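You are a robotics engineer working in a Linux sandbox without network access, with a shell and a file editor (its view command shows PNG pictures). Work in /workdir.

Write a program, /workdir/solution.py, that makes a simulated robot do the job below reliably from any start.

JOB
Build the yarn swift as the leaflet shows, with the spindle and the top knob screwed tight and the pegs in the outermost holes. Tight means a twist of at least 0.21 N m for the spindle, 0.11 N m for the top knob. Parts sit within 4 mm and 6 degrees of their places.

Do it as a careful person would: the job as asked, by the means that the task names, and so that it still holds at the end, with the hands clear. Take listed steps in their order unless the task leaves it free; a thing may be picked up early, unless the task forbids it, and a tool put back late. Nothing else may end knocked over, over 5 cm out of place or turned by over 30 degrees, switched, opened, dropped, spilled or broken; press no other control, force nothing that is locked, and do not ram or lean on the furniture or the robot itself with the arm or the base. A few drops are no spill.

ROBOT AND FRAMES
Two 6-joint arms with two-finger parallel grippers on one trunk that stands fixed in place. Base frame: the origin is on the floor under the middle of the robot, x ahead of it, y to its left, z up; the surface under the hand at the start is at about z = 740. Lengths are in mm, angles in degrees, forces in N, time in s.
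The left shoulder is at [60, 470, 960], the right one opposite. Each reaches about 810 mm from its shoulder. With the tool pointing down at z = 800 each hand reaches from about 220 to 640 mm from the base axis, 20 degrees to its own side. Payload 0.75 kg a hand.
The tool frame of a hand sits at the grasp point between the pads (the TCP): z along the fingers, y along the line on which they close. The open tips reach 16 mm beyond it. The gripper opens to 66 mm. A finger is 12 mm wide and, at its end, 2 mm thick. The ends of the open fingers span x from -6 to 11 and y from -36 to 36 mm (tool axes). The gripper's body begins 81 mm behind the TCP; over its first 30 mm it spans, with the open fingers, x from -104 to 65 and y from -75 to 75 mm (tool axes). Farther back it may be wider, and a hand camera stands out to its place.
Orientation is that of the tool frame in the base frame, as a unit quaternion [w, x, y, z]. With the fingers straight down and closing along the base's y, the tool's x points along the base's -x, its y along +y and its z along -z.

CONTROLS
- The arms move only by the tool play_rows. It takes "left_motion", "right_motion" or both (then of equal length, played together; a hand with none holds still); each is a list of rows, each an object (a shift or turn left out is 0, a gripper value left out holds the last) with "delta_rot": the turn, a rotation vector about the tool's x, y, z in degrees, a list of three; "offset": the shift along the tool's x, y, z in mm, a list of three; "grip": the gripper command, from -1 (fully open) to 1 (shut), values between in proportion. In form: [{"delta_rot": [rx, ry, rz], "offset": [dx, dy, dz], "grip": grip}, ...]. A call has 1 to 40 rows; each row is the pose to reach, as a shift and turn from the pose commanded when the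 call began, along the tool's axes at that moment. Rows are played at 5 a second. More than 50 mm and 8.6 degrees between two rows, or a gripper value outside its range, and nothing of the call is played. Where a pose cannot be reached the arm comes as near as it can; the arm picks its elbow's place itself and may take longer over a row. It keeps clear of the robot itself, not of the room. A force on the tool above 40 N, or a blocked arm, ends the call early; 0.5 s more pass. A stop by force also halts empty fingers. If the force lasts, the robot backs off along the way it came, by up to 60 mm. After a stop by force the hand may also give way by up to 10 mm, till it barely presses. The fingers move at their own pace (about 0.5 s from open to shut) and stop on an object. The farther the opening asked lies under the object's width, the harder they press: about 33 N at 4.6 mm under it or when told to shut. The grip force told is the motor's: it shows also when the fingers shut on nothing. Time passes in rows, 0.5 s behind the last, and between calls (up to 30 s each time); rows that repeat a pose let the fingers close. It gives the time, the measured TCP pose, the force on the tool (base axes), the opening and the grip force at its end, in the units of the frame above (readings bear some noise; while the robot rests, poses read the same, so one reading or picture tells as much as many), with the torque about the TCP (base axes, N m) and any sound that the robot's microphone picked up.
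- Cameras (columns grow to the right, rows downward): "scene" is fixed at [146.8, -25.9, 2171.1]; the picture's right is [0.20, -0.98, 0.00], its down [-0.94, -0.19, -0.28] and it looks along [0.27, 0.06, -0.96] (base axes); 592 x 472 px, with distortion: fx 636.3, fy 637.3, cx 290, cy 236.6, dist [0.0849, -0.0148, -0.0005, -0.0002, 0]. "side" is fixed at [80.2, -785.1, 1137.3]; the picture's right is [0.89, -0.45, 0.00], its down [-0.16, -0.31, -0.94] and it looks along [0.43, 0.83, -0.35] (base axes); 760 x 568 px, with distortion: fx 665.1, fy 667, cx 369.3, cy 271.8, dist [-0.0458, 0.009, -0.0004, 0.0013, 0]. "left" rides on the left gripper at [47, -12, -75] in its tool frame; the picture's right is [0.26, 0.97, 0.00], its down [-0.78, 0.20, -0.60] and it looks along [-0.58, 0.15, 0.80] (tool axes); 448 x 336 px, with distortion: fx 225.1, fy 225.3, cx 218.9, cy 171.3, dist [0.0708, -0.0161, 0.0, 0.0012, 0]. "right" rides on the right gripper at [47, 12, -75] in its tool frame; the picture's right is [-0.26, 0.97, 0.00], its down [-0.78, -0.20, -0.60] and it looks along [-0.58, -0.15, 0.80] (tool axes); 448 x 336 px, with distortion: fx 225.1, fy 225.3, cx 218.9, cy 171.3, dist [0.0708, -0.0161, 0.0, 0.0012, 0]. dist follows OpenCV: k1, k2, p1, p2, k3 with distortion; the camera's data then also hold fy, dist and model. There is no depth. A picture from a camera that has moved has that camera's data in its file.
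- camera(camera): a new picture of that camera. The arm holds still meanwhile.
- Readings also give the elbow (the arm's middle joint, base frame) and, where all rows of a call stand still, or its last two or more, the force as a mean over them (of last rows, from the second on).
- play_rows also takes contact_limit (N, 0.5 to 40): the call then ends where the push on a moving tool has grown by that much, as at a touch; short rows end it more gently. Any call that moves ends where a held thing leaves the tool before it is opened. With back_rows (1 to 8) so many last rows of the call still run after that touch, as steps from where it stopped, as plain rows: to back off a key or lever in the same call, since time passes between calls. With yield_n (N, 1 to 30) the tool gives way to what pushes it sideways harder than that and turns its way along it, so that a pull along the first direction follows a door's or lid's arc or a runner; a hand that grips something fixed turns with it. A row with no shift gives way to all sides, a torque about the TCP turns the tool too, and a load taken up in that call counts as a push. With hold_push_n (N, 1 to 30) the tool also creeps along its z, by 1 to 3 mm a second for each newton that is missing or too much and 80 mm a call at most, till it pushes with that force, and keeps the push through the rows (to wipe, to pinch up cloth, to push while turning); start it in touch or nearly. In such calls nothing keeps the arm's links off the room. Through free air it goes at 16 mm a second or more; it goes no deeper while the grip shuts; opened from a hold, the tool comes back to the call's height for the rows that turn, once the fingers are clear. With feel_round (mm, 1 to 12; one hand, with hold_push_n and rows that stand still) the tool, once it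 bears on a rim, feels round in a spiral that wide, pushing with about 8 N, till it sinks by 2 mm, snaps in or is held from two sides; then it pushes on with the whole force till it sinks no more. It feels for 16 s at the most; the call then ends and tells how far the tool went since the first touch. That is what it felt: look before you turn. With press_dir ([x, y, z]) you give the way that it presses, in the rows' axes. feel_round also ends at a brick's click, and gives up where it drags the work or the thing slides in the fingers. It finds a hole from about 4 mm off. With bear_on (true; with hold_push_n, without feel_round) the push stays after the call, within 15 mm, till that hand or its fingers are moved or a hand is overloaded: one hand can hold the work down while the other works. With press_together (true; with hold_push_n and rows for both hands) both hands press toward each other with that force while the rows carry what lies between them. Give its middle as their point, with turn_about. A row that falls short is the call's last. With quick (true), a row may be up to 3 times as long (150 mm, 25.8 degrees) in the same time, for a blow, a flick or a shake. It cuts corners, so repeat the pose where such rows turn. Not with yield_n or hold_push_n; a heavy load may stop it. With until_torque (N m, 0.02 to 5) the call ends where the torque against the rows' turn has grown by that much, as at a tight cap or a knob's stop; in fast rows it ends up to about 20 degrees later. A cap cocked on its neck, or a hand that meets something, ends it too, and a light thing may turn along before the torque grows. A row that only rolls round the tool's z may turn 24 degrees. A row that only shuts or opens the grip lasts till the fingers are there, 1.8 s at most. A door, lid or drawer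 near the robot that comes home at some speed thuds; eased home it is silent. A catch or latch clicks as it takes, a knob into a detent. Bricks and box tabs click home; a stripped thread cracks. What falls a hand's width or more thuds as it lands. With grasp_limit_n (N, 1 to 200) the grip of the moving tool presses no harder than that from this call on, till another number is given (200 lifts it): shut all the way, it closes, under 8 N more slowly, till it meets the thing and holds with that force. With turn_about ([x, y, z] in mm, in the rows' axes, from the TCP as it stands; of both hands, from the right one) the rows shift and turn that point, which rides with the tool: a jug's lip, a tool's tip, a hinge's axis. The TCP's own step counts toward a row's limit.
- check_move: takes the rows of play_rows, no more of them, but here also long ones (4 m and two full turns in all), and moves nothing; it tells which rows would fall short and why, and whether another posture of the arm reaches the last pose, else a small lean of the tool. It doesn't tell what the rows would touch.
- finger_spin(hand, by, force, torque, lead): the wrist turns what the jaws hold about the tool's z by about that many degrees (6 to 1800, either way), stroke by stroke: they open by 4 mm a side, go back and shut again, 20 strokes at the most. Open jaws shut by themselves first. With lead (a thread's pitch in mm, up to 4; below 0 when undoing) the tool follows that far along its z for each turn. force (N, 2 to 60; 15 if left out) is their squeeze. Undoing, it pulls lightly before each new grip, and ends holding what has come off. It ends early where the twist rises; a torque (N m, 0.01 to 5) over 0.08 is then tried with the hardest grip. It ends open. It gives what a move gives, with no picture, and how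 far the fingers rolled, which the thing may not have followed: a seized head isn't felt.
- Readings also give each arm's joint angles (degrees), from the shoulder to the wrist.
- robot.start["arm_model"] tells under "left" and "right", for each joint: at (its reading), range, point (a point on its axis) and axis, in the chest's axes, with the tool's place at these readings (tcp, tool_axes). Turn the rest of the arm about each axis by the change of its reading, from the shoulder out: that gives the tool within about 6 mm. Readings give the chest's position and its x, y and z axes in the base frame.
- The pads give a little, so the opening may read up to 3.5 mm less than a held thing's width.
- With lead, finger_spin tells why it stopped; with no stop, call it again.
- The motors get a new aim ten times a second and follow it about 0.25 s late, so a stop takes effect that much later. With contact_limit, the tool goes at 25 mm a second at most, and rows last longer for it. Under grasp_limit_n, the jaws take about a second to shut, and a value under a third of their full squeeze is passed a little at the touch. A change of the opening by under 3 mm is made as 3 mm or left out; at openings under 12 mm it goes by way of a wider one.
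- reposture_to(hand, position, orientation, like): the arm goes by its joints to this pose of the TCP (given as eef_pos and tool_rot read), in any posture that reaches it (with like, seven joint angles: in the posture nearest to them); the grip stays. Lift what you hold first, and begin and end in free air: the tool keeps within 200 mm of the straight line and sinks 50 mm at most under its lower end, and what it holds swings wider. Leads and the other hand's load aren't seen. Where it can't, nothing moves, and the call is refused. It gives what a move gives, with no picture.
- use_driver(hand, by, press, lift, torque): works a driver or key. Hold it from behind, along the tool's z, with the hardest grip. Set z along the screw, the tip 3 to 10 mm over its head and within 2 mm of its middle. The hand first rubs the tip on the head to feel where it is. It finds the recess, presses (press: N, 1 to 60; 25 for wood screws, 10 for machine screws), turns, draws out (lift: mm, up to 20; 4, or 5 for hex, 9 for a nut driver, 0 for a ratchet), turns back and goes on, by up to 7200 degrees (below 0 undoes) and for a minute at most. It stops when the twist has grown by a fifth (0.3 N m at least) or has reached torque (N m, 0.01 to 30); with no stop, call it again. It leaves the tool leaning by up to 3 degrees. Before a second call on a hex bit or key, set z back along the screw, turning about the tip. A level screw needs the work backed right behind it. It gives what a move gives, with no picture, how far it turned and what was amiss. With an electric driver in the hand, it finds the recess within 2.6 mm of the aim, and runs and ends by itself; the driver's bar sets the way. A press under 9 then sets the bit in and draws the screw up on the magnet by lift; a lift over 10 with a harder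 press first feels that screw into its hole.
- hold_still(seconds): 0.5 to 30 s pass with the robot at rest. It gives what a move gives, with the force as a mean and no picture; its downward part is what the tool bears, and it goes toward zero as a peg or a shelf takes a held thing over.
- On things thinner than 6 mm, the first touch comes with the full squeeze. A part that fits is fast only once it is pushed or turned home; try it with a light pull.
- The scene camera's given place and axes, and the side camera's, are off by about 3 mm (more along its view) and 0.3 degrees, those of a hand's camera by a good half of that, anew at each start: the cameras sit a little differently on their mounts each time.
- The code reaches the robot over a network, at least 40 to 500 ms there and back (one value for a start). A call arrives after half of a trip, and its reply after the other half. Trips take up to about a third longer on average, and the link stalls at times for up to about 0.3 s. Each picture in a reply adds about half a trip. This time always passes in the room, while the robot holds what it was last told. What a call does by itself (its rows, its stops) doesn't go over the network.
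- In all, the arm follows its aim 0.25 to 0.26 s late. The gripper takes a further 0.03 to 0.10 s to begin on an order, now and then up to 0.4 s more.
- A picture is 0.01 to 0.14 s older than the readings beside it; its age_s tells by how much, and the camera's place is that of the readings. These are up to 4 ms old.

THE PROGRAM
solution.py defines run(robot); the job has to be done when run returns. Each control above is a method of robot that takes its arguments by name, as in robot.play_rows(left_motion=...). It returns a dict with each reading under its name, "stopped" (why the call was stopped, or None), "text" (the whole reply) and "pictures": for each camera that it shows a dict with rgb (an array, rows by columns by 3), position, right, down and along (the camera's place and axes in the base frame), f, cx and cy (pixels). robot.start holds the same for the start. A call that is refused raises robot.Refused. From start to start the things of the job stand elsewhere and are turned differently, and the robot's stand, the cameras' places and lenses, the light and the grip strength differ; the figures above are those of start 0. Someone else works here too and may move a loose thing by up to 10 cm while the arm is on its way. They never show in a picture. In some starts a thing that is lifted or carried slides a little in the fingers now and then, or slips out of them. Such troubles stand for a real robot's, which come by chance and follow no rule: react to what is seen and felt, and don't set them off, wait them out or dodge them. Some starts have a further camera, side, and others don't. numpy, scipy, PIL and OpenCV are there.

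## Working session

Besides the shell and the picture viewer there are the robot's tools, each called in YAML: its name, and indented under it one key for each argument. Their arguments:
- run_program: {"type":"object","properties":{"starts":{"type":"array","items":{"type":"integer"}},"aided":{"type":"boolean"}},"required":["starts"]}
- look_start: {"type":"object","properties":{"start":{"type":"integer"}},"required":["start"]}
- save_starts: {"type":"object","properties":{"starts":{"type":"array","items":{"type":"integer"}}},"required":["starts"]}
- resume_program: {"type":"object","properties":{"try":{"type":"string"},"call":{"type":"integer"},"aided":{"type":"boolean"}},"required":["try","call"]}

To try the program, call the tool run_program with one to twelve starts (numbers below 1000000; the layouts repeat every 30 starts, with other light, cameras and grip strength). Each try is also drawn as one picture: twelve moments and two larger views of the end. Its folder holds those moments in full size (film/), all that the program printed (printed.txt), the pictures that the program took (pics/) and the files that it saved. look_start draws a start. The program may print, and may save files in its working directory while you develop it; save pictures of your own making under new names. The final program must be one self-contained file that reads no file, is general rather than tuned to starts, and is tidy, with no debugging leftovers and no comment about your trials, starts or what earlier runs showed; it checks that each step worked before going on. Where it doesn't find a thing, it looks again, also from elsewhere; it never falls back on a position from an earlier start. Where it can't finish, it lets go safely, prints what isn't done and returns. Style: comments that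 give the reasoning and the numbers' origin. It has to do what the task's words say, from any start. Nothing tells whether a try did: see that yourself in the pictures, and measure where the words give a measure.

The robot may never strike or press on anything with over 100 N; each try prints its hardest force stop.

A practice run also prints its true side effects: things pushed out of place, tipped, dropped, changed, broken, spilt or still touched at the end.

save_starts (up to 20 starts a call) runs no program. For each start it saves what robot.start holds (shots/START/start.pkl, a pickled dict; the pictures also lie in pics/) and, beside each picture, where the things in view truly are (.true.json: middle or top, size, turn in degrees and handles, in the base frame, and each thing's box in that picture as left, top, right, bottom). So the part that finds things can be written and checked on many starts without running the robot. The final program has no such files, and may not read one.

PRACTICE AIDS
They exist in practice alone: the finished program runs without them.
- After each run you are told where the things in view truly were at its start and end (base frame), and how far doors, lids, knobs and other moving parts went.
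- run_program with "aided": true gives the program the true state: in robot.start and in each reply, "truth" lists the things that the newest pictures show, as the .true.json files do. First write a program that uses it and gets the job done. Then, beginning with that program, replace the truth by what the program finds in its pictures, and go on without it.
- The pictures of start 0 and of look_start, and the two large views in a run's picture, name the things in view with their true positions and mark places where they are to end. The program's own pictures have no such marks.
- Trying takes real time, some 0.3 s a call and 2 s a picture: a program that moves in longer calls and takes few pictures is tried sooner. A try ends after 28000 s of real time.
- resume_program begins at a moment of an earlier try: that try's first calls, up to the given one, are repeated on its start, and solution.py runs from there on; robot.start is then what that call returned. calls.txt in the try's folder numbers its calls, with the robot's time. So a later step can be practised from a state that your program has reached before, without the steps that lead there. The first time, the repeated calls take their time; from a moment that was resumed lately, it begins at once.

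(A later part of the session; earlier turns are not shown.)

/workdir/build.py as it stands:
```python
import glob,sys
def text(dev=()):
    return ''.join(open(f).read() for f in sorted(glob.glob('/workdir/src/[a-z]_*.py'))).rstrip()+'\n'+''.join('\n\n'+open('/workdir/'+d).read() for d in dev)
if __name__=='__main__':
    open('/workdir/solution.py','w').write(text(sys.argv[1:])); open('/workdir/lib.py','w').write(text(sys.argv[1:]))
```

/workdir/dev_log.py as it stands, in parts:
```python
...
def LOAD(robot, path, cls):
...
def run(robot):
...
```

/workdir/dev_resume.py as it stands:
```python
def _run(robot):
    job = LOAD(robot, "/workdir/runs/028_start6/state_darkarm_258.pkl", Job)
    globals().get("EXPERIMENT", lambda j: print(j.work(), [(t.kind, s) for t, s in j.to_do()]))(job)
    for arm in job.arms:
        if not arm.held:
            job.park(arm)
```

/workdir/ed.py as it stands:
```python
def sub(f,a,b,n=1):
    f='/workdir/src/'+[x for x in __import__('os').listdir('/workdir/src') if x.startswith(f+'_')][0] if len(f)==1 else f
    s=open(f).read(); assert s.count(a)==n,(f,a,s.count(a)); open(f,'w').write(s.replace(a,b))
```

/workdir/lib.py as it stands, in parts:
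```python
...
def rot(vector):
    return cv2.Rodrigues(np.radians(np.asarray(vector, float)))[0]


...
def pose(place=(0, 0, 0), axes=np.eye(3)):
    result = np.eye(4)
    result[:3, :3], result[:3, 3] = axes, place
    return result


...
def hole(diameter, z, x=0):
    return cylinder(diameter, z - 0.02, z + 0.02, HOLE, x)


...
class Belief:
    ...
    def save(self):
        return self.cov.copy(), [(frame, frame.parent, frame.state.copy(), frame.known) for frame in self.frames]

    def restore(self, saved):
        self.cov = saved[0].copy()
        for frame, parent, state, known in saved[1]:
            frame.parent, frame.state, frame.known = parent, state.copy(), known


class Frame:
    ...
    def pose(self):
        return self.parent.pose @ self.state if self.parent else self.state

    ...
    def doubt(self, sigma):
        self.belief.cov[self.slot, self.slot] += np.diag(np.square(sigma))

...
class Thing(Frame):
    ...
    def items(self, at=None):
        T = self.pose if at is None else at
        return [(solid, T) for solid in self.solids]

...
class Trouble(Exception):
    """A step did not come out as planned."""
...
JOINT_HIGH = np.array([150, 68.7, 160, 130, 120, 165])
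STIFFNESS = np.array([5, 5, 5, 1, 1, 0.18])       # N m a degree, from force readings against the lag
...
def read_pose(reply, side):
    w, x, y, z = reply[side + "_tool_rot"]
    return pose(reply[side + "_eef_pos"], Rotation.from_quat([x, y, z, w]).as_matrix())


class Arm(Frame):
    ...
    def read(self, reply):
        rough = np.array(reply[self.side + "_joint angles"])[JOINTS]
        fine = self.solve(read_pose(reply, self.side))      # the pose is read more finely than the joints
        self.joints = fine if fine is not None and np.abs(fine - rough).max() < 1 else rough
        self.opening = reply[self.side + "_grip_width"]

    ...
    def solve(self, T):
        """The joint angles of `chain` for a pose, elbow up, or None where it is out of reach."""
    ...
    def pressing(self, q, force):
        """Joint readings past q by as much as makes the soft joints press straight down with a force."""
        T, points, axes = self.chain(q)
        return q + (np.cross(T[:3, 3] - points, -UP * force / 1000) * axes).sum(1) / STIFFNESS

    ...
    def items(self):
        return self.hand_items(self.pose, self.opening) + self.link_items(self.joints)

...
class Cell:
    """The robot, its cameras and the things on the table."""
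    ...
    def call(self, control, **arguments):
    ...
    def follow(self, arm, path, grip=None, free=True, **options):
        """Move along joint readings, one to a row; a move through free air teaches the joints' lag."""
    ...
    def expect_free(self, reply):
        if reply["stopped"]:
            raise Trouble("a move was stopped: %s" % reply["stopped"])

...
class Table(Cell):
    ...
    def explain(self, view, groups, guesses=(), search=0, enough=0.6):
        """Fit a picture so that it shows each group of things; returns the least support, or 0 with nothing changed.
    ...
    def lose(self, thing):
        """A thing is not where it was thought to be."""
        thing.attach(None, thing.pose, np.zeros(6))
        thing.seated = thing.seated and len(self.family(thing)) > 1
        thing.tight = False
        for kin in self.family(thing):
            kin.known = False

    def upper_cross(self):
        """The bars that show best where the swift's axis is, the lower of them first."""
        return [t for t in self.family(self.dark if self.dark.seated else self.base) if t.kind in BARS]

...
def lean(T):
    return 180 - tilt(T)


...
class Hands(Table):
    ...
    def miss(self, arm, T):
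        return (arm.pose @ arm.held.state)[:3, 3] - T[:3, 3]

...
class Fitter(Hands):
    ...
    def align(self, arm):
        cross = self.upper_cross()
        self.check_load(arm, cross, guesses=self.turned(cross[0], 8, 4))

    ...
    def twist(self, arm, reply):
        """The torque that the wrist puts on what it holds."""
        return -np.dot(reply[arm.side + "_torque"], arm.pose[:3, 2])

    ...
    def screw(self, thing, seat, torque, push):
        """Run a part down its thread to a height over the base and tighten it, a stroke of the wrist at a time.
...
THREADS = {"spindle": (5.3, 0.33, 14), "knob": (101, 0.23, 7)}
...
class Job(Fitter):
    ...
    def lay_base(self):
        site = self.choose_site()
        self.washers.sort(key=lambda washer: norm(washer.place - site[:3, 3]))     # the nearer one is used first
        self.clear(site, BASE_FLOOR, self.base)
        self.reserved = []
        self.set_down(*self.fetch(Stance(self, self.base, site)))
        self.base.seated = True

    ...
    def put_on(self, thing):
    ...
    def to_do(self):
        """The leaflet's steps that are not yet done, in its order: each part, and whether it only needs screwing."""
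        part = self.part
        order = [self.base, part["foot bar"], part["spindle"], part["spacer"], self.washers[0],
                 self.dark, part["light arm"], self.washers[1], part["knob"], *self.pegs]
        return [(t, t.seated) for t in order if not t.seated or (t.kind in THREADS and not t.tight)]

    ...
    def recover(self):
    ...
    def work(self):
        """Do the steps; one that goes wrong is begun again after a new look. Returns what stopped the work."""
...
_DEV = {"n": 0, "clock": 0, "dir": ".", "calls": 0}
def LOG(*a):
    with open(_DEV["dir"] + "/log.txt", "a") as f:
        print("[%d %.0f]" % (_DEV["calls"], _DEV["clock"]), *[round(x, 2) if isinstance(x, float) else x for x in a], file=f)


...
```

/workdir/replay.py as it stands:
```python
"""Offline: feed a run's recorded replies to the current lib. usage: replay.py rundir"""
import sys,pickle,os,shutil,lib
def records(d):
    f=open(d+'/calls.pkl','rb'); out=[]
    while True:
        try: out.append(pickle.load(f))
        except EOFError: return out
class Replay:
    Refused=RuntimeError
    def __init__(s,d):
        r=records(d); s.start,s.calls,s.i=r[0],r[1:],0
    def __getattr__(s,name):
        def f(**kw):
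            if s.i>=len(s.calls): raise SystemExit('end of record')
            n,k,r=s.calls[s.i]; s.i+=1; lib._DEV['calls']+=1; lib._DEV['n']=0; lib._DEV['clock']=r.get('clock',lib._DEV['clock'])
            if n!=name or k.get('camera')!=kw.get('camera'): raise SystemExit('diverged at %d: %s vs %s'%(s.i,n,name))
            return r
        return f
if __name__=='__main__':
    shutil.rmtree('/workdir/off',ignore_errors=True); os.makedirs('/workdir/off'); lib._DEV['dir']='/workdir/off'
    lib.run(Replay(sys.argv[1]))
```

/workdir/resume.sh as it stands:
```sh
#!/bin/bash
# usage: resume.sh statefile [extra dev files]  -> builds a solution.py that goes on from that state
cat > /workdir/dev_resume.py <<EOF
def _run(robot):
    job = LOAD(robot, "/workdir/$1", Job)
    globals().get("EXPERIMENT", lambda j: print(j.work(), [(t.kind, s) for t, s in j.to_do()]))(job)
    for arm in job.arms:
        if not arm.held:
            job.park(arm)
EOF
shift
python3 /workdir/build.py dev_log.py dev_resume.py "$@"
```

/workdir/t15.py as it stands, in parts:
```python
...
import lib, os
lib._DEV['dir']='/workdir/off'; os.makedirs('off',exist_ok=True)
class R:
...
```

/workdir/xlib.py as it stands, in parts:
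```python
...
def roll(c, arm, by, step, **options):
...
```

View /workdir/v/a.png

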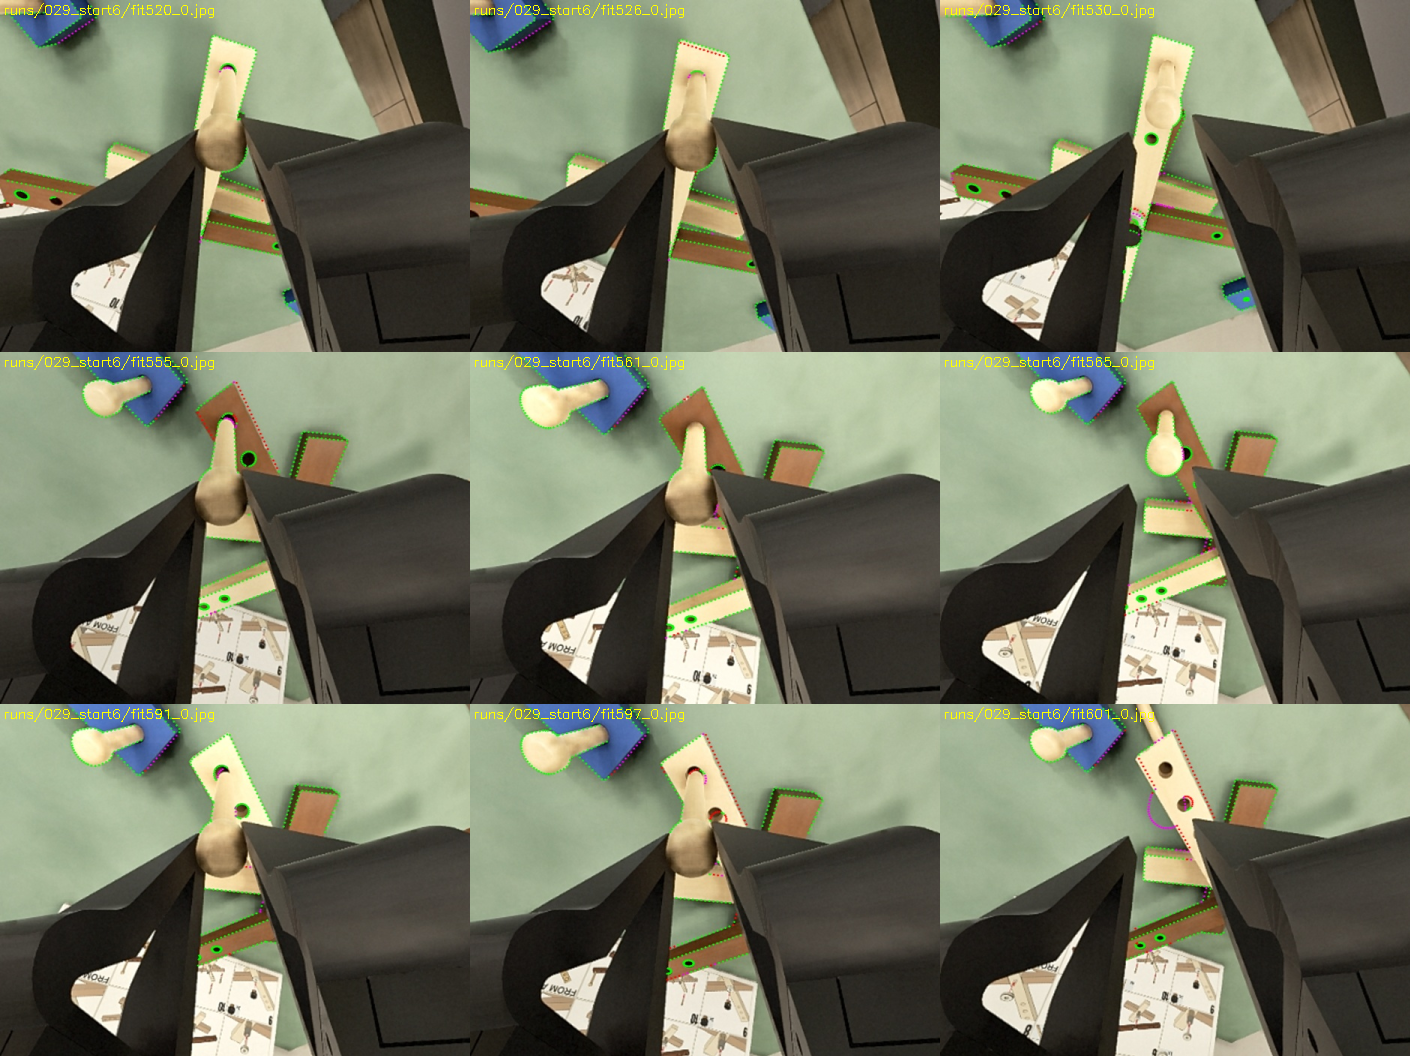

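```bash
cd /workdir && cat > t18.py <<'E'
import replay,sys,numpy as np
from lib import *
def series(dirs):
    out=[]; cell=None; n=0
    for d,upto in dirs:
        r=replay.records(d)
        if cell is None:
            class Rb: start=r[0]
            cell=Cell(Rb); cmd={a.side:a.command for a in cell.arms}
        for name,kw,x in r[1:upto+1 if upto else None]:
            n+=1
            if name!='play_rows': continue
            for a in cell.arms:
                rows=kw.get(a.side+'_motion')
                if not rows: continue
                last=rows[-1]; before=a.joints.copy()
                cmd[a.side]=cmd[a.side]@pose(last.get('offset',[0,0,0]),rot(last.get('delta_rot',[0,0,0])))
                a.read(x)
                if x['stopped']: cmd[a.side]=read_pose(x,a.side)
                qc=a.solve(cmd[a.side])
                if qc is None: continue
                T=read_pose(x,a.side)
                out.append((n,a.side,a.joints[5],qc[5]-a.joints[5],np.dot(x[a.side+'_torque'],T[:3,2]),a.joints[5]-before[5],len(rows),bool(x['stopped']),a.opening,x[a.side+'_contact_force'][2],lean(T),x[a.side+'_joint angles'][6]))
    return out
if __name__=='__main__':
    S=series([('runs/028_start6',258),('runs/029_start6',0)])
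    for s in S:
        if 176<=s[0]<=204 or 478<=s[0]<=506: print('%d %s q %.2f err %.2f tq %.3f moved %.1f rows %d %s open %.1f fz %.1f lean %.1f raw %.1f'%s)
    for side in ('left','right'):
        A=np.array([s[2:5] for s in S if s[1]==side and not s[7] and s[10]<5])
        M=np.c_[np.ones(len(A)),A[:,1],np.sin(np.radians(A[:,0])),np.cos(np.radians(A[:,0]))]
        c=np.linalg.lstsq(M,A[:,2],rcond=None)[0]; print(side,len(A),c,np.std(A[:,2]-M@c),np.std(A[:,2]))
E
python3 t18.py
```

```text
176 left q 150.08 err -0.31 tq -0.048 moved -0.3 rows 1 False open 40.9 fz 0.6 lean 1.6 raw 150.0
177 left q 150.12 err -0.35 tq -0.095 moved 0.0 rows 1 False open 29.0 fz 0.6 lean 1.5 raw 150.0
178 left q 150.11 err 0.02 tq -0.027 moved -0.0 rows 1 False open 29.0 fz 9.5 lean 1.5 raw 150.0
179 left q -149.67 err -0.59 tq -0.107 moved -299.8 rows 38 False open 29.0 fz 7.9 lean 1.5 raw -149.7
180 left q -149.80 err 0.14 tq -0.027 moved -0.1 rows 1 False open 29.0 fz -2.2 lean 1.6 raw -149.9
181 left q -149.63 err -0.03 tq -0.029 moved 0.2 rows 1 False open 40.9 fz -0.9 lean 1.7 raw -149.7
182 left q 142.25 err 0.53 tq 0.067 moved 291.9 rows 40 False open 40.9 fz -1.5 lean 1.5 raw 142.2
183 left q 149.85 err 0.43 tq 0.107 moved 7.6 rows 2 False open 40.9 fz -1.7 lean 1.7 raw 149.7
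185 left q 150.21 err 0.10 tq -0.032 moved 0.4 rows 1 False open 40.9 fz -3.0 lean 1.5 raw 150.2
186 left q 150.28 err -0.55 tq 0.008 moved 0.1 rows 1 False open 40.9 fz -4.1 lean 1.4 raw 150.2
187 left q 149.79 err -0.06 tq -0.054 moved -0.5 rows 1 False open 29.0 fz 0.5 lean 1.6 raw 149.8
188 left q 149.79 err -0.09 tq -0.020 moved 0.0 rows 1 False open 29.0 fz 8.4 lean 1.6 raw 149.8
189 left q -149.62 err -0.73 tq -0.113 moved -299.4 rows 38 False open 29.0 fz 9.6 lean 1.6 raw -149.7
190 left q -150.29 err 0.58 tq 0.073 moved -0.7 rows 1 False open 29.0 fz -0.3 lean 1.7 raw -150.3
191 left q -150.25 err 0.54 tq 0.051 moved 0.0 rows 1 False open 40.9 fz -0.6 lean 1.8 raw -150.3
192 left q 142.22 err 0.45 tq 0.032 moved 292.5 rows 40 False open 40.9 fz -1.6 lean 1.6 raw 142.1
193 left q 150.01 err 0.17 tq 0.068 moved 7.8 rows 2 False open 40.9 fz -1.4 lean 1.6 raw 149.9
195 left q 149.98 err -0.34 tq -0.074 moved -0.0 rows 1 False open 40.9 fz -1.0 lean 1.6 raw 149.9
196 left q 149.98 err -0.34 tq -0.094 moved 0.0 rows 1 False open 29.0 fz -0.3 lean 1.6 raw 149.9
197 left q 149.89 err 0.01 tq -0.023 moved -0.1 rows 1 False open 29.0 fz 7.8 lean 1.6 raw 149.8
198 left q 112.79 err 0.00 tq 0.303 moved -37.1 rows 38 True open 29.0 fz -0.9 lean 1.6 raw 112.7
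199 left q 111.59 err -1.15 tq -0.342 moved -1.2 rows 6 False open 29.0 fz 13.0 lean 1.8 raw 111.5
200 left q 111.37 err -1.53 tq -0.380 moved -0.2 rows 6 False open 29.0 fz 12.2 lean 1.7 raw 111.2
201 left q 111.38 err -0.09 tq 0.215 moved 0.0 rows 1 False open 29.0 fz -0.7 lean 1.7 raw 111.2
202 left q 111.63 err -0.35 tq 0.056 moved 0.3 rows 1 False open 40.9 fz -1.3 lean 1.7 raw 111.6
204 left q 112.21 err -0.54 tq 0.023 moved 0.6 rows 7 False open 40.9 fz -4.5 lean 2.0 raw 112.1
478 left q 150.48 err -0.33 tq 0.093 moved 0.4 rows 1 False open 27.7 fz -0.1 lean 1.6 raw 150.4
479 left q 150.48 err -0.13 tq -0.013 moved -0.0 rows 1 False open 27.7 fz 5.8 lean 1.6 raw 150.4
480 left q -149.66 err -0.73 tq -0.118 moved -300.1 rows 38 False open 27.7 fz 9.9 lean 1.6 raw -149.7
481 left q -149.55 err -0.25 tq 0.136 moved 0.1 rows 1 False open 27.7 fz 0.7 lean 1.6 raw -149.6
482 left q -149.46 err -0.33 tq 0.023 moved 0.1 rows 1 False open 40.9 fz -0.8 lean 1.5 raw -149.6
483 left q 142.77 err -0.13 tq 0.039 moved 292.2 rows 40 False open 40.9 fz -1.2 lean 1.5 raw 142.8
484 left q 149.92 err 0.20 tq 0.037 moved 7.1 rows 2 False open 40.9 fz -0.7 lean 1.7 raw 149.8
486 left q 150.44 err -0.31 tq 0.068 moved 0.5 rows 1 False open 27.7 fz -0.4 lean 1.6 raw 150.3
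487 left q 150.70 err -0.37 tq 0.077 moved 0.3 rows 1 False open 27.7 fz 6.3 lean 1.6 raw 150.5
488 left q -60.01 err 0.00 tq 0.173 moved -210.7 rows 38 True open 27.7 fz -0.4 lean 1.5 raw -60.1
489 left q -60.57 err -1.17 tq -0.158 moved -0.6 rows 6 False open 27.7 fz -0.2 lean 1.5 raw -60.7
490 left q -61.50 err -1.12 tq -0.123 moved -0.9 rows 6 False open 27.7 fz 1.4 lean 1.5 raw -61.6
491 left q -62.81 err -0.92 tq -0.192 moved -1.3 rows 6 False open 27.7 fz 2.3 lean 1.5 raw -62.7
492 left q -63.28 err -1.16 tq -0.197 moved -0.5 rows 6 False open 27.7 fz 3.3 lean 1.5 raw -63.3
493 left q -64.11 err -1.06 tq -0.184 moved -0.8 rows 6 False open 27.7 fz 1.8 lean 1.5 raw -64.1
494 left q -65.00 err -0.94 tq -0.215 moved -0.9 rows 6 False open 27.7 fz 1.3 lean 1.5 raw -64.9
495 left q -65.42 err -1.12 tq -0.206 moved -0.4 rows 6 False open 27.7 fz 1.6 lean 1.5 raw -65.5
496 left q -65.94 err -1.27 tq -0.236 moved -0.5 rows 6 False open 27.7 fz 1.6 lean 1.4 raw -66.0
497 left q -66.72 err -1.08 tq -0.184 moved -0.8 rows 6 False open 27.7 fz 1.3 lean 1.5 raw -66.8
498 left q -67.71 err -0.87 tq -0.215 moved -1.0 rows 6 False open 27.7 fz 3.0 lean 1.5 raw -67.7
499 left q -68.38 err -0.80 tq -0.192 moved -0.7 rows 6 False open 27.7 fz 0.6 lean 1.5 raw -68.3
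500 left q -68.86 err -1.04 tq -0.191 moved -0.5 rows 6 False open 27.7 fz 0.6 lean 1.5 raw -68.9
501 left q -69.41 err -1.20 tq -0.223 moved -0.5 rows 6 False open 27.7 fz 2.3 lean 1.5 raw -69.4
502 left q -69.82 err -1.39 tq -0.232 moved -0.4 rows 6 False open 27.7 fz 0.5 lean 1.5 raw -69.9
503 left q -69.18 err -0.28 tq 0.099 moved 0.6 rows 1 False open 27.7 fz -8.0 lean 1.5 raw -69.2
504 left q -69.01 err -0.45 tq 0.047 moved 0.2 rows 1 False open 40.9 fz -2.3 lean 1.5 raw -69.1
506 left q -68.23 err -0.56 tq 0.022 moved 0.8 rows 4 False open 40.9 fz -5.0 lean 1.3 raw -68.3
left 278 [-0.    0.08  0.02 -0.02] 0.06280568937951472 0.07954883865558106
right 87 [-0.05 -0.04 -0.05  0.06] 0.05512381500020927 0.058699455761870856
```

```bash
cd /workdir && cat > x9.py <<'E'
def EXPERIMENT(job):
    def true(tag, arm, reply):
        r = job.robot.camera(camera="left")
        t = {x.get("name"): x for x in r["truth"]} if isinstance(r["truth"], list) else r["truth"]
        if "raw" not in _DEV:
            _DEV["raw"] = 1; LOG(str(r["truth"])[:1500])
        yaw = lambda k: [v for kk, v in t.get(k, {}).items() if "turn" in kk]
        LOG(tag, "q %.2f err %.2f twist %.3f fz %.1f" % (arm.joints[5], arm.solve(arm.command)[5] - arm.joints[5], job.twist(arm, reply), reply["left_contact_force"][2]), yaw("spindle"), yaw("swift base bar"), yaw("swift foot bar"), reply["stopped"] and "STOP")
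    def tighten(arm, torque, push):
        true("stop", arm, job.follow(arm, [arm.joints], free=False))
        q = arm.pressing(arm.joints, push)
        for i in range(10):
            q[5] += 1 if i < 6 else 5
            true("undo", arm, job.follow(arm, [q] * 4, free=False))
        for i in range(34):
            q[5] -= 5 if i < 2 else 1
            r = job.follow(arm, [q] * 4, free=False)
            true("do", arm, r)
            if job.twist(arm, r) > 0.36: break
        for level in (0.1, 0.15, 0.2, 0.25, 0.3, 0.35, 0.4):
            q[5] = arm.joints[5] + 0.3
            true("relax", arm, job.follow(arm, [q] * 3, free=False))
            r = job.follow(arm, [np.r_[q[:5], q[5] - 0.5 * k] for k in range(1, 40)], free=False, until_torque=level)
            true("until %.2f" % level, arm, r)
            if r["stopped"]: q = arm.pressing(arm.joints, push)
        raise Trouble("done")
    job.tighten = tighten
    try:
        job.screw(job.part["spindle"], *THREADS["spindle"])
    except Trouble:
        job.recover()
E
./resume.sh runs/028_start6/state_spindle_screw_131.pkl x9.py; head -c 900 shots/6/*scene*.true.json 2>/dev/null || ls shots/6
```

```text
pics
start.pkl
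```

resume_program:
  try: "runs/028_start6"
  call: 131
  aided: true

```text
start 6: the program ran to its end; ended at 573 s after 142 calls; force stops 0; side effects: none; picture: runs/030_start6/film.png
truly, at the start (base frame, mm): swift base bar middle [568.0, 96.0, 752.0], turned -96.0 degrees; swift foot bar middle [383.0, 363.0, 752.0], turned -84.0 degrees; spacer middle [229.0, 379.0, 750.0], turned 30.0 degrees; thick washer middle [496.0, -75.0, 744.0], turned 164.0 degrees; swift arm middle [265.0, -143.0, 749.0], turned 95.0 degrees; swift arm middle [297.0, 312.0, 749.0], turned -92.0 degrees; thick washer middle [406.0, 92.0, 744.0], turned 77.0 degrees; yarn peg middle [411.0, -124.0, 807.0], turned -102.0 degrees; yarn peg middle [401.0, -171.0, 807.0], turned -102.0 degrees; yarn peg middle [392.0, -217.0, 807.0], turned -102.0 degrees; yarn peg middle [382.0, -264.0, 807.0], turned -102.0 degrees; spindle middle [564.0, 322.0, 755.0], turned -69.0 degrees; top knob middle [468.0, 377.0, 752.0], turned 153.0 degrees; peg block middle [396.0, -194.0, 755.0], turned -102.0 degrees; spindle block middle [468.0, 490.0, 754.0], turned -90.0 degrees; leaflet middle [759.0, 101.0, 873.0], turned -80.0 degrees
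truly, at the end (base frame, mm): swift base bar middle [452.0, 113.0, 752.0], turned 29.0 degrees; swift foot bar middle [452.0, 113.0, 752.0], turned 120.0 degrees; spacer middle [229.0, 379.0, 750.0], turned 30.0 degrees; thick washer middle [496.0, -75.0, 744.0], turned 164.0 degrees; swift arm middle [265.0, -143.0, 749.0], turned 95.0 degrees; swift arm middle [297.0, 312.0, 749.0], turned -92.0 degrees; thick washer middle [480.0, 248.0, 744.0], turned 91.0 degrees; yarn peg middle [411.0, -124.0, 807.0], turned -102.0 degrees; yarn peg middle [401.0, -171.0, 807.0], turned -102.0 degrees; yarn peg middle [392.0, -217.0, 807.0], turned -102.0 degrees; yarn peg middle [382.0, -264.0, 807.0], turned -102.0 degrees; spindle middle [452.0, 113.0, 798.0], turned 35.0 degrees; top knob middle [468.0, 377.0, 752.0], turned 153.0 degrees; cork brake ring middle [328.0, -580.0, 744.0], turned -90.0 degrees; yarn guide post middle [458.0, -590.0, 808.0], turned -90.0 degrees; cork brake ring middle [358.0, -500.0, 744.0], turned -90.0 degrees
```

```bash
cd /workdir && sed -n '/STOPPED/,$p' runs/030_start6/log.txt | grep -v explain | cut -c1-600
```

```text
[195 477] STOPPED play_rows stopped in row 7 (left hand): the torque grew by the amount asked; the commanded pose is now the measured one
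[195 477] rolled 113.05 -0.21 [-2.1, 3.1, 0.1]
[197 478] [{'name': 'swift base bar', 'centre': [452.0, 112.0, 752.0], 'size': [250.0, 44.0, 24.0], 'yaw': 29.0, 'tilt': 0, 'foot_top_z': [740.0, 764.0]}, {'name': 'swift foot bar', 'centre': [452.0, 112.0, 752.0], 'size': [250.0, 44.0, 24.0], 'yaw': 120.0, 'tilt': 0, 'foot_top_z': [740.0, 764.0]}, {'name': 'spacer', 'centre': [229.0, 379.0, 750.0], 'size': [26.0, 26.0, 20.0], 'yaw': 30.0, 'tilt': 0, 'foot_top_z': [740.0, 760.0]}, {'name': 'thick washer', 'centre': [496.0, -75.0, 744.0], 'size': [32.0, 32.0, 8.0], 'yaw': 164.0, 'tilt': 0, 'foot_top_z': [740.0, 748.0]}, {'name': 'swift arm', 'c
[197 478] stop q 113.06 err -0.00 twist -0.108 fz -0.4 [] [] [] None
[199 480] undo q 114.33 err -0.01 twist -0.201 fz 12.9 [] [] [] None
[201 482] undo q 115.18 err 0.14 twist -0.220 fz 12.9 [] [] [] None
[203 485] undo q 116.14 err 0.18 twist -0.250 fz 12.8 [] [] [] None
[205 487] undo q 117.25 err 0.07 twist -0.251 fz 14.2 [] [] [] None
[207 489] undo q 118.09 err 0.23 twist -0.300 fz 13.8 [] [] [] None
[209 491] undo q 118.97 err 0.35 twist -0.380 fz 15.0 [] [] [] None
[211 494] undo q 124.06 err 0.26 twist -0.269 fz 14.6 [] [] [] None
[213 496] undo q 129.02 err 0.30 twist -0.150 fz 15.2 [] [] [] None
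[215 498] undo q 134.29 err 0.03 twist -0.151 fz 13.2 [] [] [] None
[217 500] undo q 139.24 err 0.08 twist -0.171 fz 12.8 [] [] [] None
[219 502] do q 134.85 err -1.05 twist 0.099 fz 13.6 [] [] [] None
[221 505] do q 129.29 err -0.50 twist 0.080 fz 13.4 [] [] [] None
[223 507] do q 128.49 err -0.69 twist 0.158 fz 12.5 [] [] [] None
[225 509] do q 127.70 err -0.90 twist 0.168 fz 11.6 [] [] [] None
[227 511] do q 126.76 err -0.96 twist 0.122 fz 14.8 [] [] [] None
[229 514] do q 125.72 err -0.92 twist 0.228 fz 13.2 [] [] [] None
[231 516] do q 125.08 err -1.28 twist 0.228 fz 12.8 [] [] [] None
[233 518] do q 123.86 err -1.06 twist 0.259 fz 11.1 [] [] [] None
[235 520] do q 122.92 err -1.12 twist 0.299 fz 12.8 [] [] [] None
[237 523] do q 122.04 err -1.24 twist 0.339 fz 11.7 [] [] [] None
[239 525] do q 120.85 err -1.05 twist 0.341 fz 14.7 [] [] [] None
[241 527] do q 120.21 err -1.42 twist 0.408 fz 13.0 [] [] [] None
[243 529] relax q 120.21 err 0.56 twist -0.261 fz 12.3 [] [] [] None
[244 532] STOPPED play_rows stopped in row 4 (left hand): the torque grew by the amount asked; the commanded pose is now the measured one
[245 532] until 0.10 q 120.22 err 0.00 twist -0.062 fz 0.1 [] [] [] STOP
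[247 534] relax q 120.44 err 0.34 twist -0.191 fz 13.2 [] [] [] None
[248 536] STOPPED play_rows stopped in row 4 (left hand): the torque grew by the amount asked; the commanded pose is now the measured one
[249 536] until 0.15 q 120.28 err 0.00 twist -0.061 fz 0.8 [] [] [] STOP
[251 538] relax q 120.54 err 0.30 twist -0.141 fz 13.6 [] [] [] None
[252 540] STOPPED play_rows stopped in row 4 (left hand): the torque grew by the amount asked; the commanded pose is now the measured one
[253 540] until 0.20 q 120.06 err 0.00 twist -0.033 fz 0.5 [] [] [] STOP
[255 542] relax q 120.07 err 0.55 twist -0.142 fz 13.4 [] [] [] None
[256 545] STOPPED play_rows stopped in row 4 (left hand): the torque grew by the amount asked; the commanded pose is now the measured one
[257 545] until 0.25 q 119.61 err 0.00 twist -0.033 fz 0.6 [] [] [] STOP
[259 547] relax q 120.05 err 0.13 twist -0.182 fz 15.1 [] [] [] None
[260 549] STOPPED play_rows stopped in row 4 (left hand): the torque grew by the amount asked; the commanded pose is now the measured one
[261 549] until 0.30 q 119.53 err 0.00 twist 0.006 fz 0.6 [] [] [] STOP
[263 551] relax q 119.65 err 0.45 twist -0.129 fz 15.0 [] [] [] None
[264 556] STOPPED play_rows stopped in row 11 (left hand): the torque grew by the amount asked; the commanded pose is now the measured one
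[265 556] until 0.35 q 116.18 err -0.00 twist -0.078 fz 1.2 [] [] [] STOP
[267 558] relax q 116.59 err 0.16 twist -0.298 fz 14.2 [] [] [] None
[268 561] STOPPED play_rows stopped in row 6 (left hand): the torque grew by the amount asked; the commanded pose is now the measured one
[269 561] until 0.40 q 115.24 err 0.00 twist -0.028 fz 1.1 [] [] [] STOP
[273 572] cpu 2.6
```

```bash
cd /workdir && python3 - <<'E'
import replay,numpy as np
r=replay.records('runs/030_start6')
last=None
for i,(n,k,x) in enumerate(r[1:],132):
    if n=='play_rows': last=x
    if n=='camera' and i>=190:
        t={a['name']:a for a in x['truth']}
        print(i,last['left_joint angles'][6],last['left_torque'][2],last['left_grip_width'],t['spindle']['yaw'],t['swift base bar']['yaw'],t['swift foot bar']['yaw'],t['spindle']['foot_top_z'], t['spindle'].get('tilt'))
print(t['spindle']); print(last['text'][:1500]); print(list(last['pictures']) if 'pictures' in last else None)
E
```

```text
192 149.8 -0.02 40.9 74.0 29.0 120.0 [745.0, 851.0] 0
197 113.1 -0.11 28.6 34.0 29.0 120.0 [745.0, 851.0] 0
199 114.3 -0.2 28.4 34.0 29.0 120.0 [745.0, 851.0] 0
201 115.1 -0.22 28.4 34.0 29.0 120.0 [745.0, 851.0] 0
203 116.1 -0.25 28.4 34.0 29.0 120.0 [745.0, 851.0] 0
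205 117.0 -0.25 28.4 34.0 29.0 120.0 [745.0, 851.0] 0
207 117.9 -0.3 28.4 34.0 29.0 120.0 [745.0, 851.0] 0
209 118.8 -0.38 28.4 35.0 29.0 120.0 [745.0, 851.0] 0
211 124.0 -0.27 28.4 39.0 29.0 120.0 [745.0, 851.0] 0
213 129.0 -0.15 28.4 44.0 30.0 120.0 [745.0, 851.0] 0
215 134.2 -0.15 28.4 49.0 30.0 120.0 [745.0, 851.0] 0
217 139.2 -0.17 28.4 54.0 30.0 120.0 [745.0, 851.0] 0
219 134.8 0.1 28.4 49.0 30.0 120.0 [745.0, 851.0] 0
221 129.3 0.08 28.4 44.0 30.0 120.0 [745.0, 851.0] 0
223 128.4 0.16 28.4 43.0 30.0 120.0 [745.0, 851.0] 0
225 127.6 0.17 28.4 42.0 30.0 120.0 [745.0, 851.0] 0
227 126.7 0.12 28.4 41.0 30.0 120.0 [745.0, 851.0] 0
229 125.7 0.23 28.4 40.0 30.0 120.0 [745.0, 851.0] 0
231 125.0 0.23 28.4 40.0 30.0 120.0 [745.0, 851.0] 0
233 123.8 0.26 28.4 39.0 30.0 120.0 [745.0, 851.0] 0
235 123.0 0.3 28.4 38.0 29.0 120.0 [745.0, 851.0] 0
237 121.9 0.34 28.4 37.0 29.0 120.0 [745.0, 851.0] 0
239 120.8 0.34 28.4 37.0 29.0 120.0 [745.0, 851.0] 0
241 120.2 0.41 28.4 37.0 29.0 120.0 [745.0, 851.0] 0
243 120.2 -0.26 28.4 37.0 29.0 120.0 [745.0, 851.0] 0
245 120.2 -0.06 28.4 37.0 29.0 120.0 [745.0, 851.0] 0
247 120.4 -0.19 28.4 37.0 29.0 120.0 [745.0, 851.0] 0
249 120.2 -0.06 28.4 37.0 29.0 120.0 [745.0, 851.0] 0
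251 120.4 -0.14 28.4 37.0 29.0 120.0 [745.0, 851.0] 0
253 120.0 -0.03 28.4 37.0 29.0 120.0 [745.0, 851.0] 0
255 120.1 -0.14 28.4 37.0 29.0 120.0 [745.0, 851.0] 0
257 119.5 -0.03 28.4 36.0 29.0 120.0 [745.0, 851.0] 0
259 119.9 -0.18 28.4 36.0 29.0 120.0 [745.0, 851.0] 0
261 119.4 0.01 28.4 36.0 29.0 120.0 [745.0, 851.0] 0
263 119.5 -0.13 28.4 36.0 29.0 120.0 [745.0, 851.0] 0
265 116.1 -0.07 28.4 35.0 29.0 119.0 [745.0, 851.0] 0
267 116.6 -0.3 28.4 35.0 29.0 119.0 [745.0, 851.0] 0
269 115.3 -0.02 28.4 35.0 29.0 119.0 [745.0, 851.0] 0
{'name': 'spindle', 'centre': [452.0, 113.0, 798.0], 'size': [30.0, 30.0, 106.0], 'yaw': 35.0, 'tilt': 0, 'foot_top_z': [745.0, 851.0]}
clock: 572.4
left_eef_pos: [268.1, 637.6, 1069.6]
left_tool_rot: [0.006, -0.322, 0.946, -0.027]
left_contact_force: [4.7, 3.6, 2.0]
left_torque: [0.07, -0.02, 0.05]
left_grip_width: 36.4
left_gripper_force: 0.2
left_joint angles: [-41.2, -17.1, 0.0, 106.2, 3.1, 91.5, -3.5]
left_elbow: [37.0, 450.0, 1264.0]
right_eef_pos: [269.1, -643.9, 1067.0]
right_tool_rot: [0.008, 0.342, 0.94, 0.006]
right_contact_force: [0.3, -0.8, -0.3]
right_torque: [-0.02, 0.02, -0.01]
right_grip_width: 66.1
right_gripper_force: 0.0
right_joint angles: [-40.5, -16.9, 0.0, 106.4, 1.1, 89.9, -0.6]
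right_elbow: [37.0, -449.8, 1264.1]
left joints allow a turn about the tool's z of: [170.0, -170.0]
chest position: [-0.0, 0.0, 960.1]
chest axes: [[1.0, 0.0, 0.0], [0.0, 1.0, 0.0], [0.0, 0.0, 1.0]]
[]
```

```bash
cd /workdir && cat > replay.py <<'E'
"""Offline: feed a run's recorded replies to the current lib. usage: replay.py rundir [statefile [first call of the record]]"""
import sys,pickle,os,shutil,lib,re
def records(d):
    f=open(d+'/calls.pkl','rb'); out=[]
    while True:
        try: out.append(pickle.load(f))
        except EOFError: return out
class Replay:
    Refused=RuntimeError
    def __init__(s,d):
        r=records(d); s.start,s.calls,s.i=r[0],r[1:],0
        s.first=int(re.findall(r'^\[(\d+) ',open(d+'/log.txt').read(),re.M)[-1])-len(s.calls)
    def __getattr__(s,name):
        def f(**kw):
            if s.i>=len(s.calls): raise SystemExit('end of record')
            n,k,r=s.calls[s.i]; s.i+=1; lib._DEV['calls']+=1; lib._DEV['n']=0; lib._DEV['clock']=r.get('clock',lib._DEV['clock'])
            if n!=name or k.get('camera')!=kw.get('camera'): raise SystemExit('diverged at %d: %s vs %s'%(lib._DEV['calls'],n,name))
            return r
        return f
def fresh():
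    shutil.rmtree('/workdir/off',ignore_errors=True); os.makedirs('/workdir/off'); lib._DEV['dir']='/workdir/off'
def load(d,state):
    """The job as it was saved, with a robot that replays from there."""
    R=Replay(d); job=lib.LOAD(R,d+'/'+state,lib.Job); R.i=lib._DEV['calls']-R.first
    return job
def step(job):
    for thing,screwing in job.to_do()[:1]:
        if screwing: job.screw(thing,*lib.THREADS[thing.kind])
        elif thing is job.base: job.lay_base()
        else: job.put_on(thing)
if __name__=='__main__':
    fresh()
    if len(sys.argv)>2:
        job=load(sys.argv[1],sys.argv[2])
        try: step(job)
        except lib.Trouble as t: lib.LOG('TROUBLE',t); job.recover()
        job.work()
    else: lib.run(Replay(sys.argv[1]))
E
python3 - <<'E'
from ed import sub
sub('i','''        if self.dark.seated:
            self.dark.doubt([0.2, 0.2, 0, 0.1, 0.1, 2])
''','''        for bar in (self.dark, self.part["light arm"]):
            if bar.seated:                 # the notches leave each arm 2.7 degrees of play on the other
                bar.doubt([0.3, 0.3, 0, 0.15, 0.15, 2])
''')
sub('i','''        if thing.kind == "peg":
            self.align(arm)                # had it missed the hole, the swift would now be tipped
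''','''        if thing.kind == "peg" and self.peg_depth(arm, parent, seat) < PEG_DEPTH / 2:
            raise Trouble("the peg has caught on the rim of its hole")

    def peg_depth(self, arm, bar, seat):
        """How deep the held peg is in its hole. One that has missed presses the arm's end down, by 4 degrees."""
        view, saved = self.view(arm.side), self.belief.save()
        bar.doubt([0, 0, 0, 2, 2, 0])
        dipped = {bar: bar.state @ pose(axes=rot([0, 4 * np.sign(seat[0, 3]), 0]))}
        seen = self.explain(view, [self.upper_cross()], [dipped], enough=1)
        depth = PEG_DEPTH - self.miss(arm, bar.pose @ seat)[2]
        LOG("peg depth", seen, depth)
        self.belief.restore(saved)
        return depth if seen else 0
''')
sub('i','''LAST_DROP = {"light arm": 9, "peg": 3}
''','''LAST_DROP = {"light arm": 9, "peg": 3}
PEG_DEPTH = 16
''')
sub('j','''PEG_DEPTH = 16
''','')
sub('i','''        """Wind the soft wrist up in steps too small to overshoot, till it holds a torque twice running.

        Each reading is taken after a second's rest, in which the wrist's own friction dies away.
        """
        q, reading, held = arm.pressing(arm.joints, push), 0.0, 0
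        while held < 2 and abs(q[5]) < JOINT_HIGH[5] and abs(q[5] - arm.joints[5]) < 8:
            q[5] += arm.sense * np.clip((torque + 0.1 - reading) / STIFFNESS[5], 0.6, 2)
            reply = self.follow(arm, [q] * 6, free=False)
            self.expect_free(reply)
            reading, steps = self.twist(arm, reply), abs(q[5] - self.began)
            LOG("tighten", reading, arm.joints[5], q[5], arm.opening, arm.pose[2, 3], reply[arm.side + "_contact_force"])
            held = held + 1 if reading >= torque else 0
            if steps > 50:
                break
        return held == 2
''','''        """Turn on in steps of 1.5 degrees (0.05 N m on a seated thread); true once the thread bears a torque.

        The readings scatter by 0.04 N m: two in a row must be well over it or, where the jaws begin to
        slip, most of the last six just over it.
        """
        q, readings = arm.pressing(arm.joints, push), []
        while abs(q[5]) < JOINT_HIGH[5] and len(readings) < 24:
            q[5] += arm.sense * 1.5
            reply = self.follow(arm, [q] * 5, free=False)
            self.expect_free(reply)
            readings.append(self.twist(arm, reply))
            LOG("tighten", readings[-1], arm.joints[5], q[5], arm.opening, reply[arm.side + "_contact_force"])
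            if len(readings) > 1 and min(readings[-2:]) > torque + 0.07:
                return True
        return len(readings) > 5 and np.median(readings[-6:]) > torque + 0.02
''')
sub('i','''        """The torque that the wrist puts on what it holds."""
        return -np.dot(reply[arm.side + "_torque"], arm.pose[:3, 2])
''','''        """The clockwise torque on what the hand holds: the reading less the wrist's friction, as read in a free roll."""
        return -np.dot(reply[arm.side + "_torque"], arm.pose[:3, 2]) - 0.09
''')
sub('i','''self.twist(arm, reply) > 0.22     # the wrist's own friction is 0.1''','''self.twist(arm, reply) > 0.12''')
sub('i','''            self.began = arm.joints[5]
''','')
sub('j','''# For each thread: the height at which it is home, the twist to be read (N m; the job's 0.21 and 0.11 plus
# 0.12 for the reading's scatter and friction) and the push that keeps the swift from turning along (N).
THREADS = {"spindle": (5.3, 0.33, 14), "knob": (101, 0.23, 7)}
''','''# For each thread: the height at which it is home, the twist that the job asks for (N m) and the push that
# keeps the swift from turning along (N).
THREADS = {"spindle": (5.3, 0.21, 14), "knob": (101, 0.11, 9)}
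''')
sub('f','''            if not thing.parent and not (thing is self.base and built):
                self.lose(thing)
''','''            if not thing.parent and not (thing is self.base and built):
                self.lose(thing)
''')
sub('h','''            if thing.root is not self.base or not self.part["foot bar"].seated:
                self.lose(thing.root)
''','''            if thing.root is not self.base or not self.part["foot bar"].seated:
                self.lose(thing.root)
            elif not thing.seated:
                self.lose(thing)
''')
E
python3 build.py dev_log.py; for s in 508 532 567; do python3 replay.py runs/029_start6 state_peg_$s.pkl; grep -B2 'peg depth' off/log.txt | head -3; done
```

```text
[526 1204] explain [('dark arm', 94, 106, '')]
[526 1204] explain [('dark arm', 94, 98, '')]
[526 1204] peg depth 0.96 13.51
[561 1274] explain [('dark arm', 65, 72, '')]
[561 1274] explain [('dark arm', 64, 74, '')]
[561 1274] peg depth 0.9 14.02
[597 1346] explain [('dark arm', 66, 72, '')]
[597 1346] explain [('dark arm', 65, 71, '')]
[597 1346] peg depth 0.92 2.5diverged at 601: camera vs play_rows
diverged at 601: camera vs play_rows
diverged at 601: camera vs play_rows
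```

```bash
cd /workdir && python3 - <<'E'
from ed import sub
sub('h','''            if thing.root is not self.base or not self.part["foot bar"].seated:
                self.lose(thing.root)
            elif not thing.seated:
                self.lose(thing)
''','''            if not thing.seated:
                with_block = thing.parent is self.part["peg block"] and thing.parent.support < 0.5
                self.lose(thing.parent if with_block else thing)
''')
E
python3 build.py dev_log.py
cat > sumlog.sh <<'E'
#!/bin/bash
# the steps and troubles of some runs
for d in "$@"; do echo "== $d"; grep -a 'TROUBLE\|RETRY\|RECOVER\|STOPPED\|Error\|felt\|tight at\|cpu\|SAVED' $d/log.txt | grep -av 'torque grew\|it sank' | sed 's/ after call.*//; s/; the commanded.*//; s/STOPPED play_rows stopped in//' | awk '{ if ($3=="SAVED") {printf "%s ", $4} else {printf "\n  %s\n", substr($0,1,150)} }' | grep -v '^$'; done
E
chmod +x sumlog.sh
```

```text
(no output)
```

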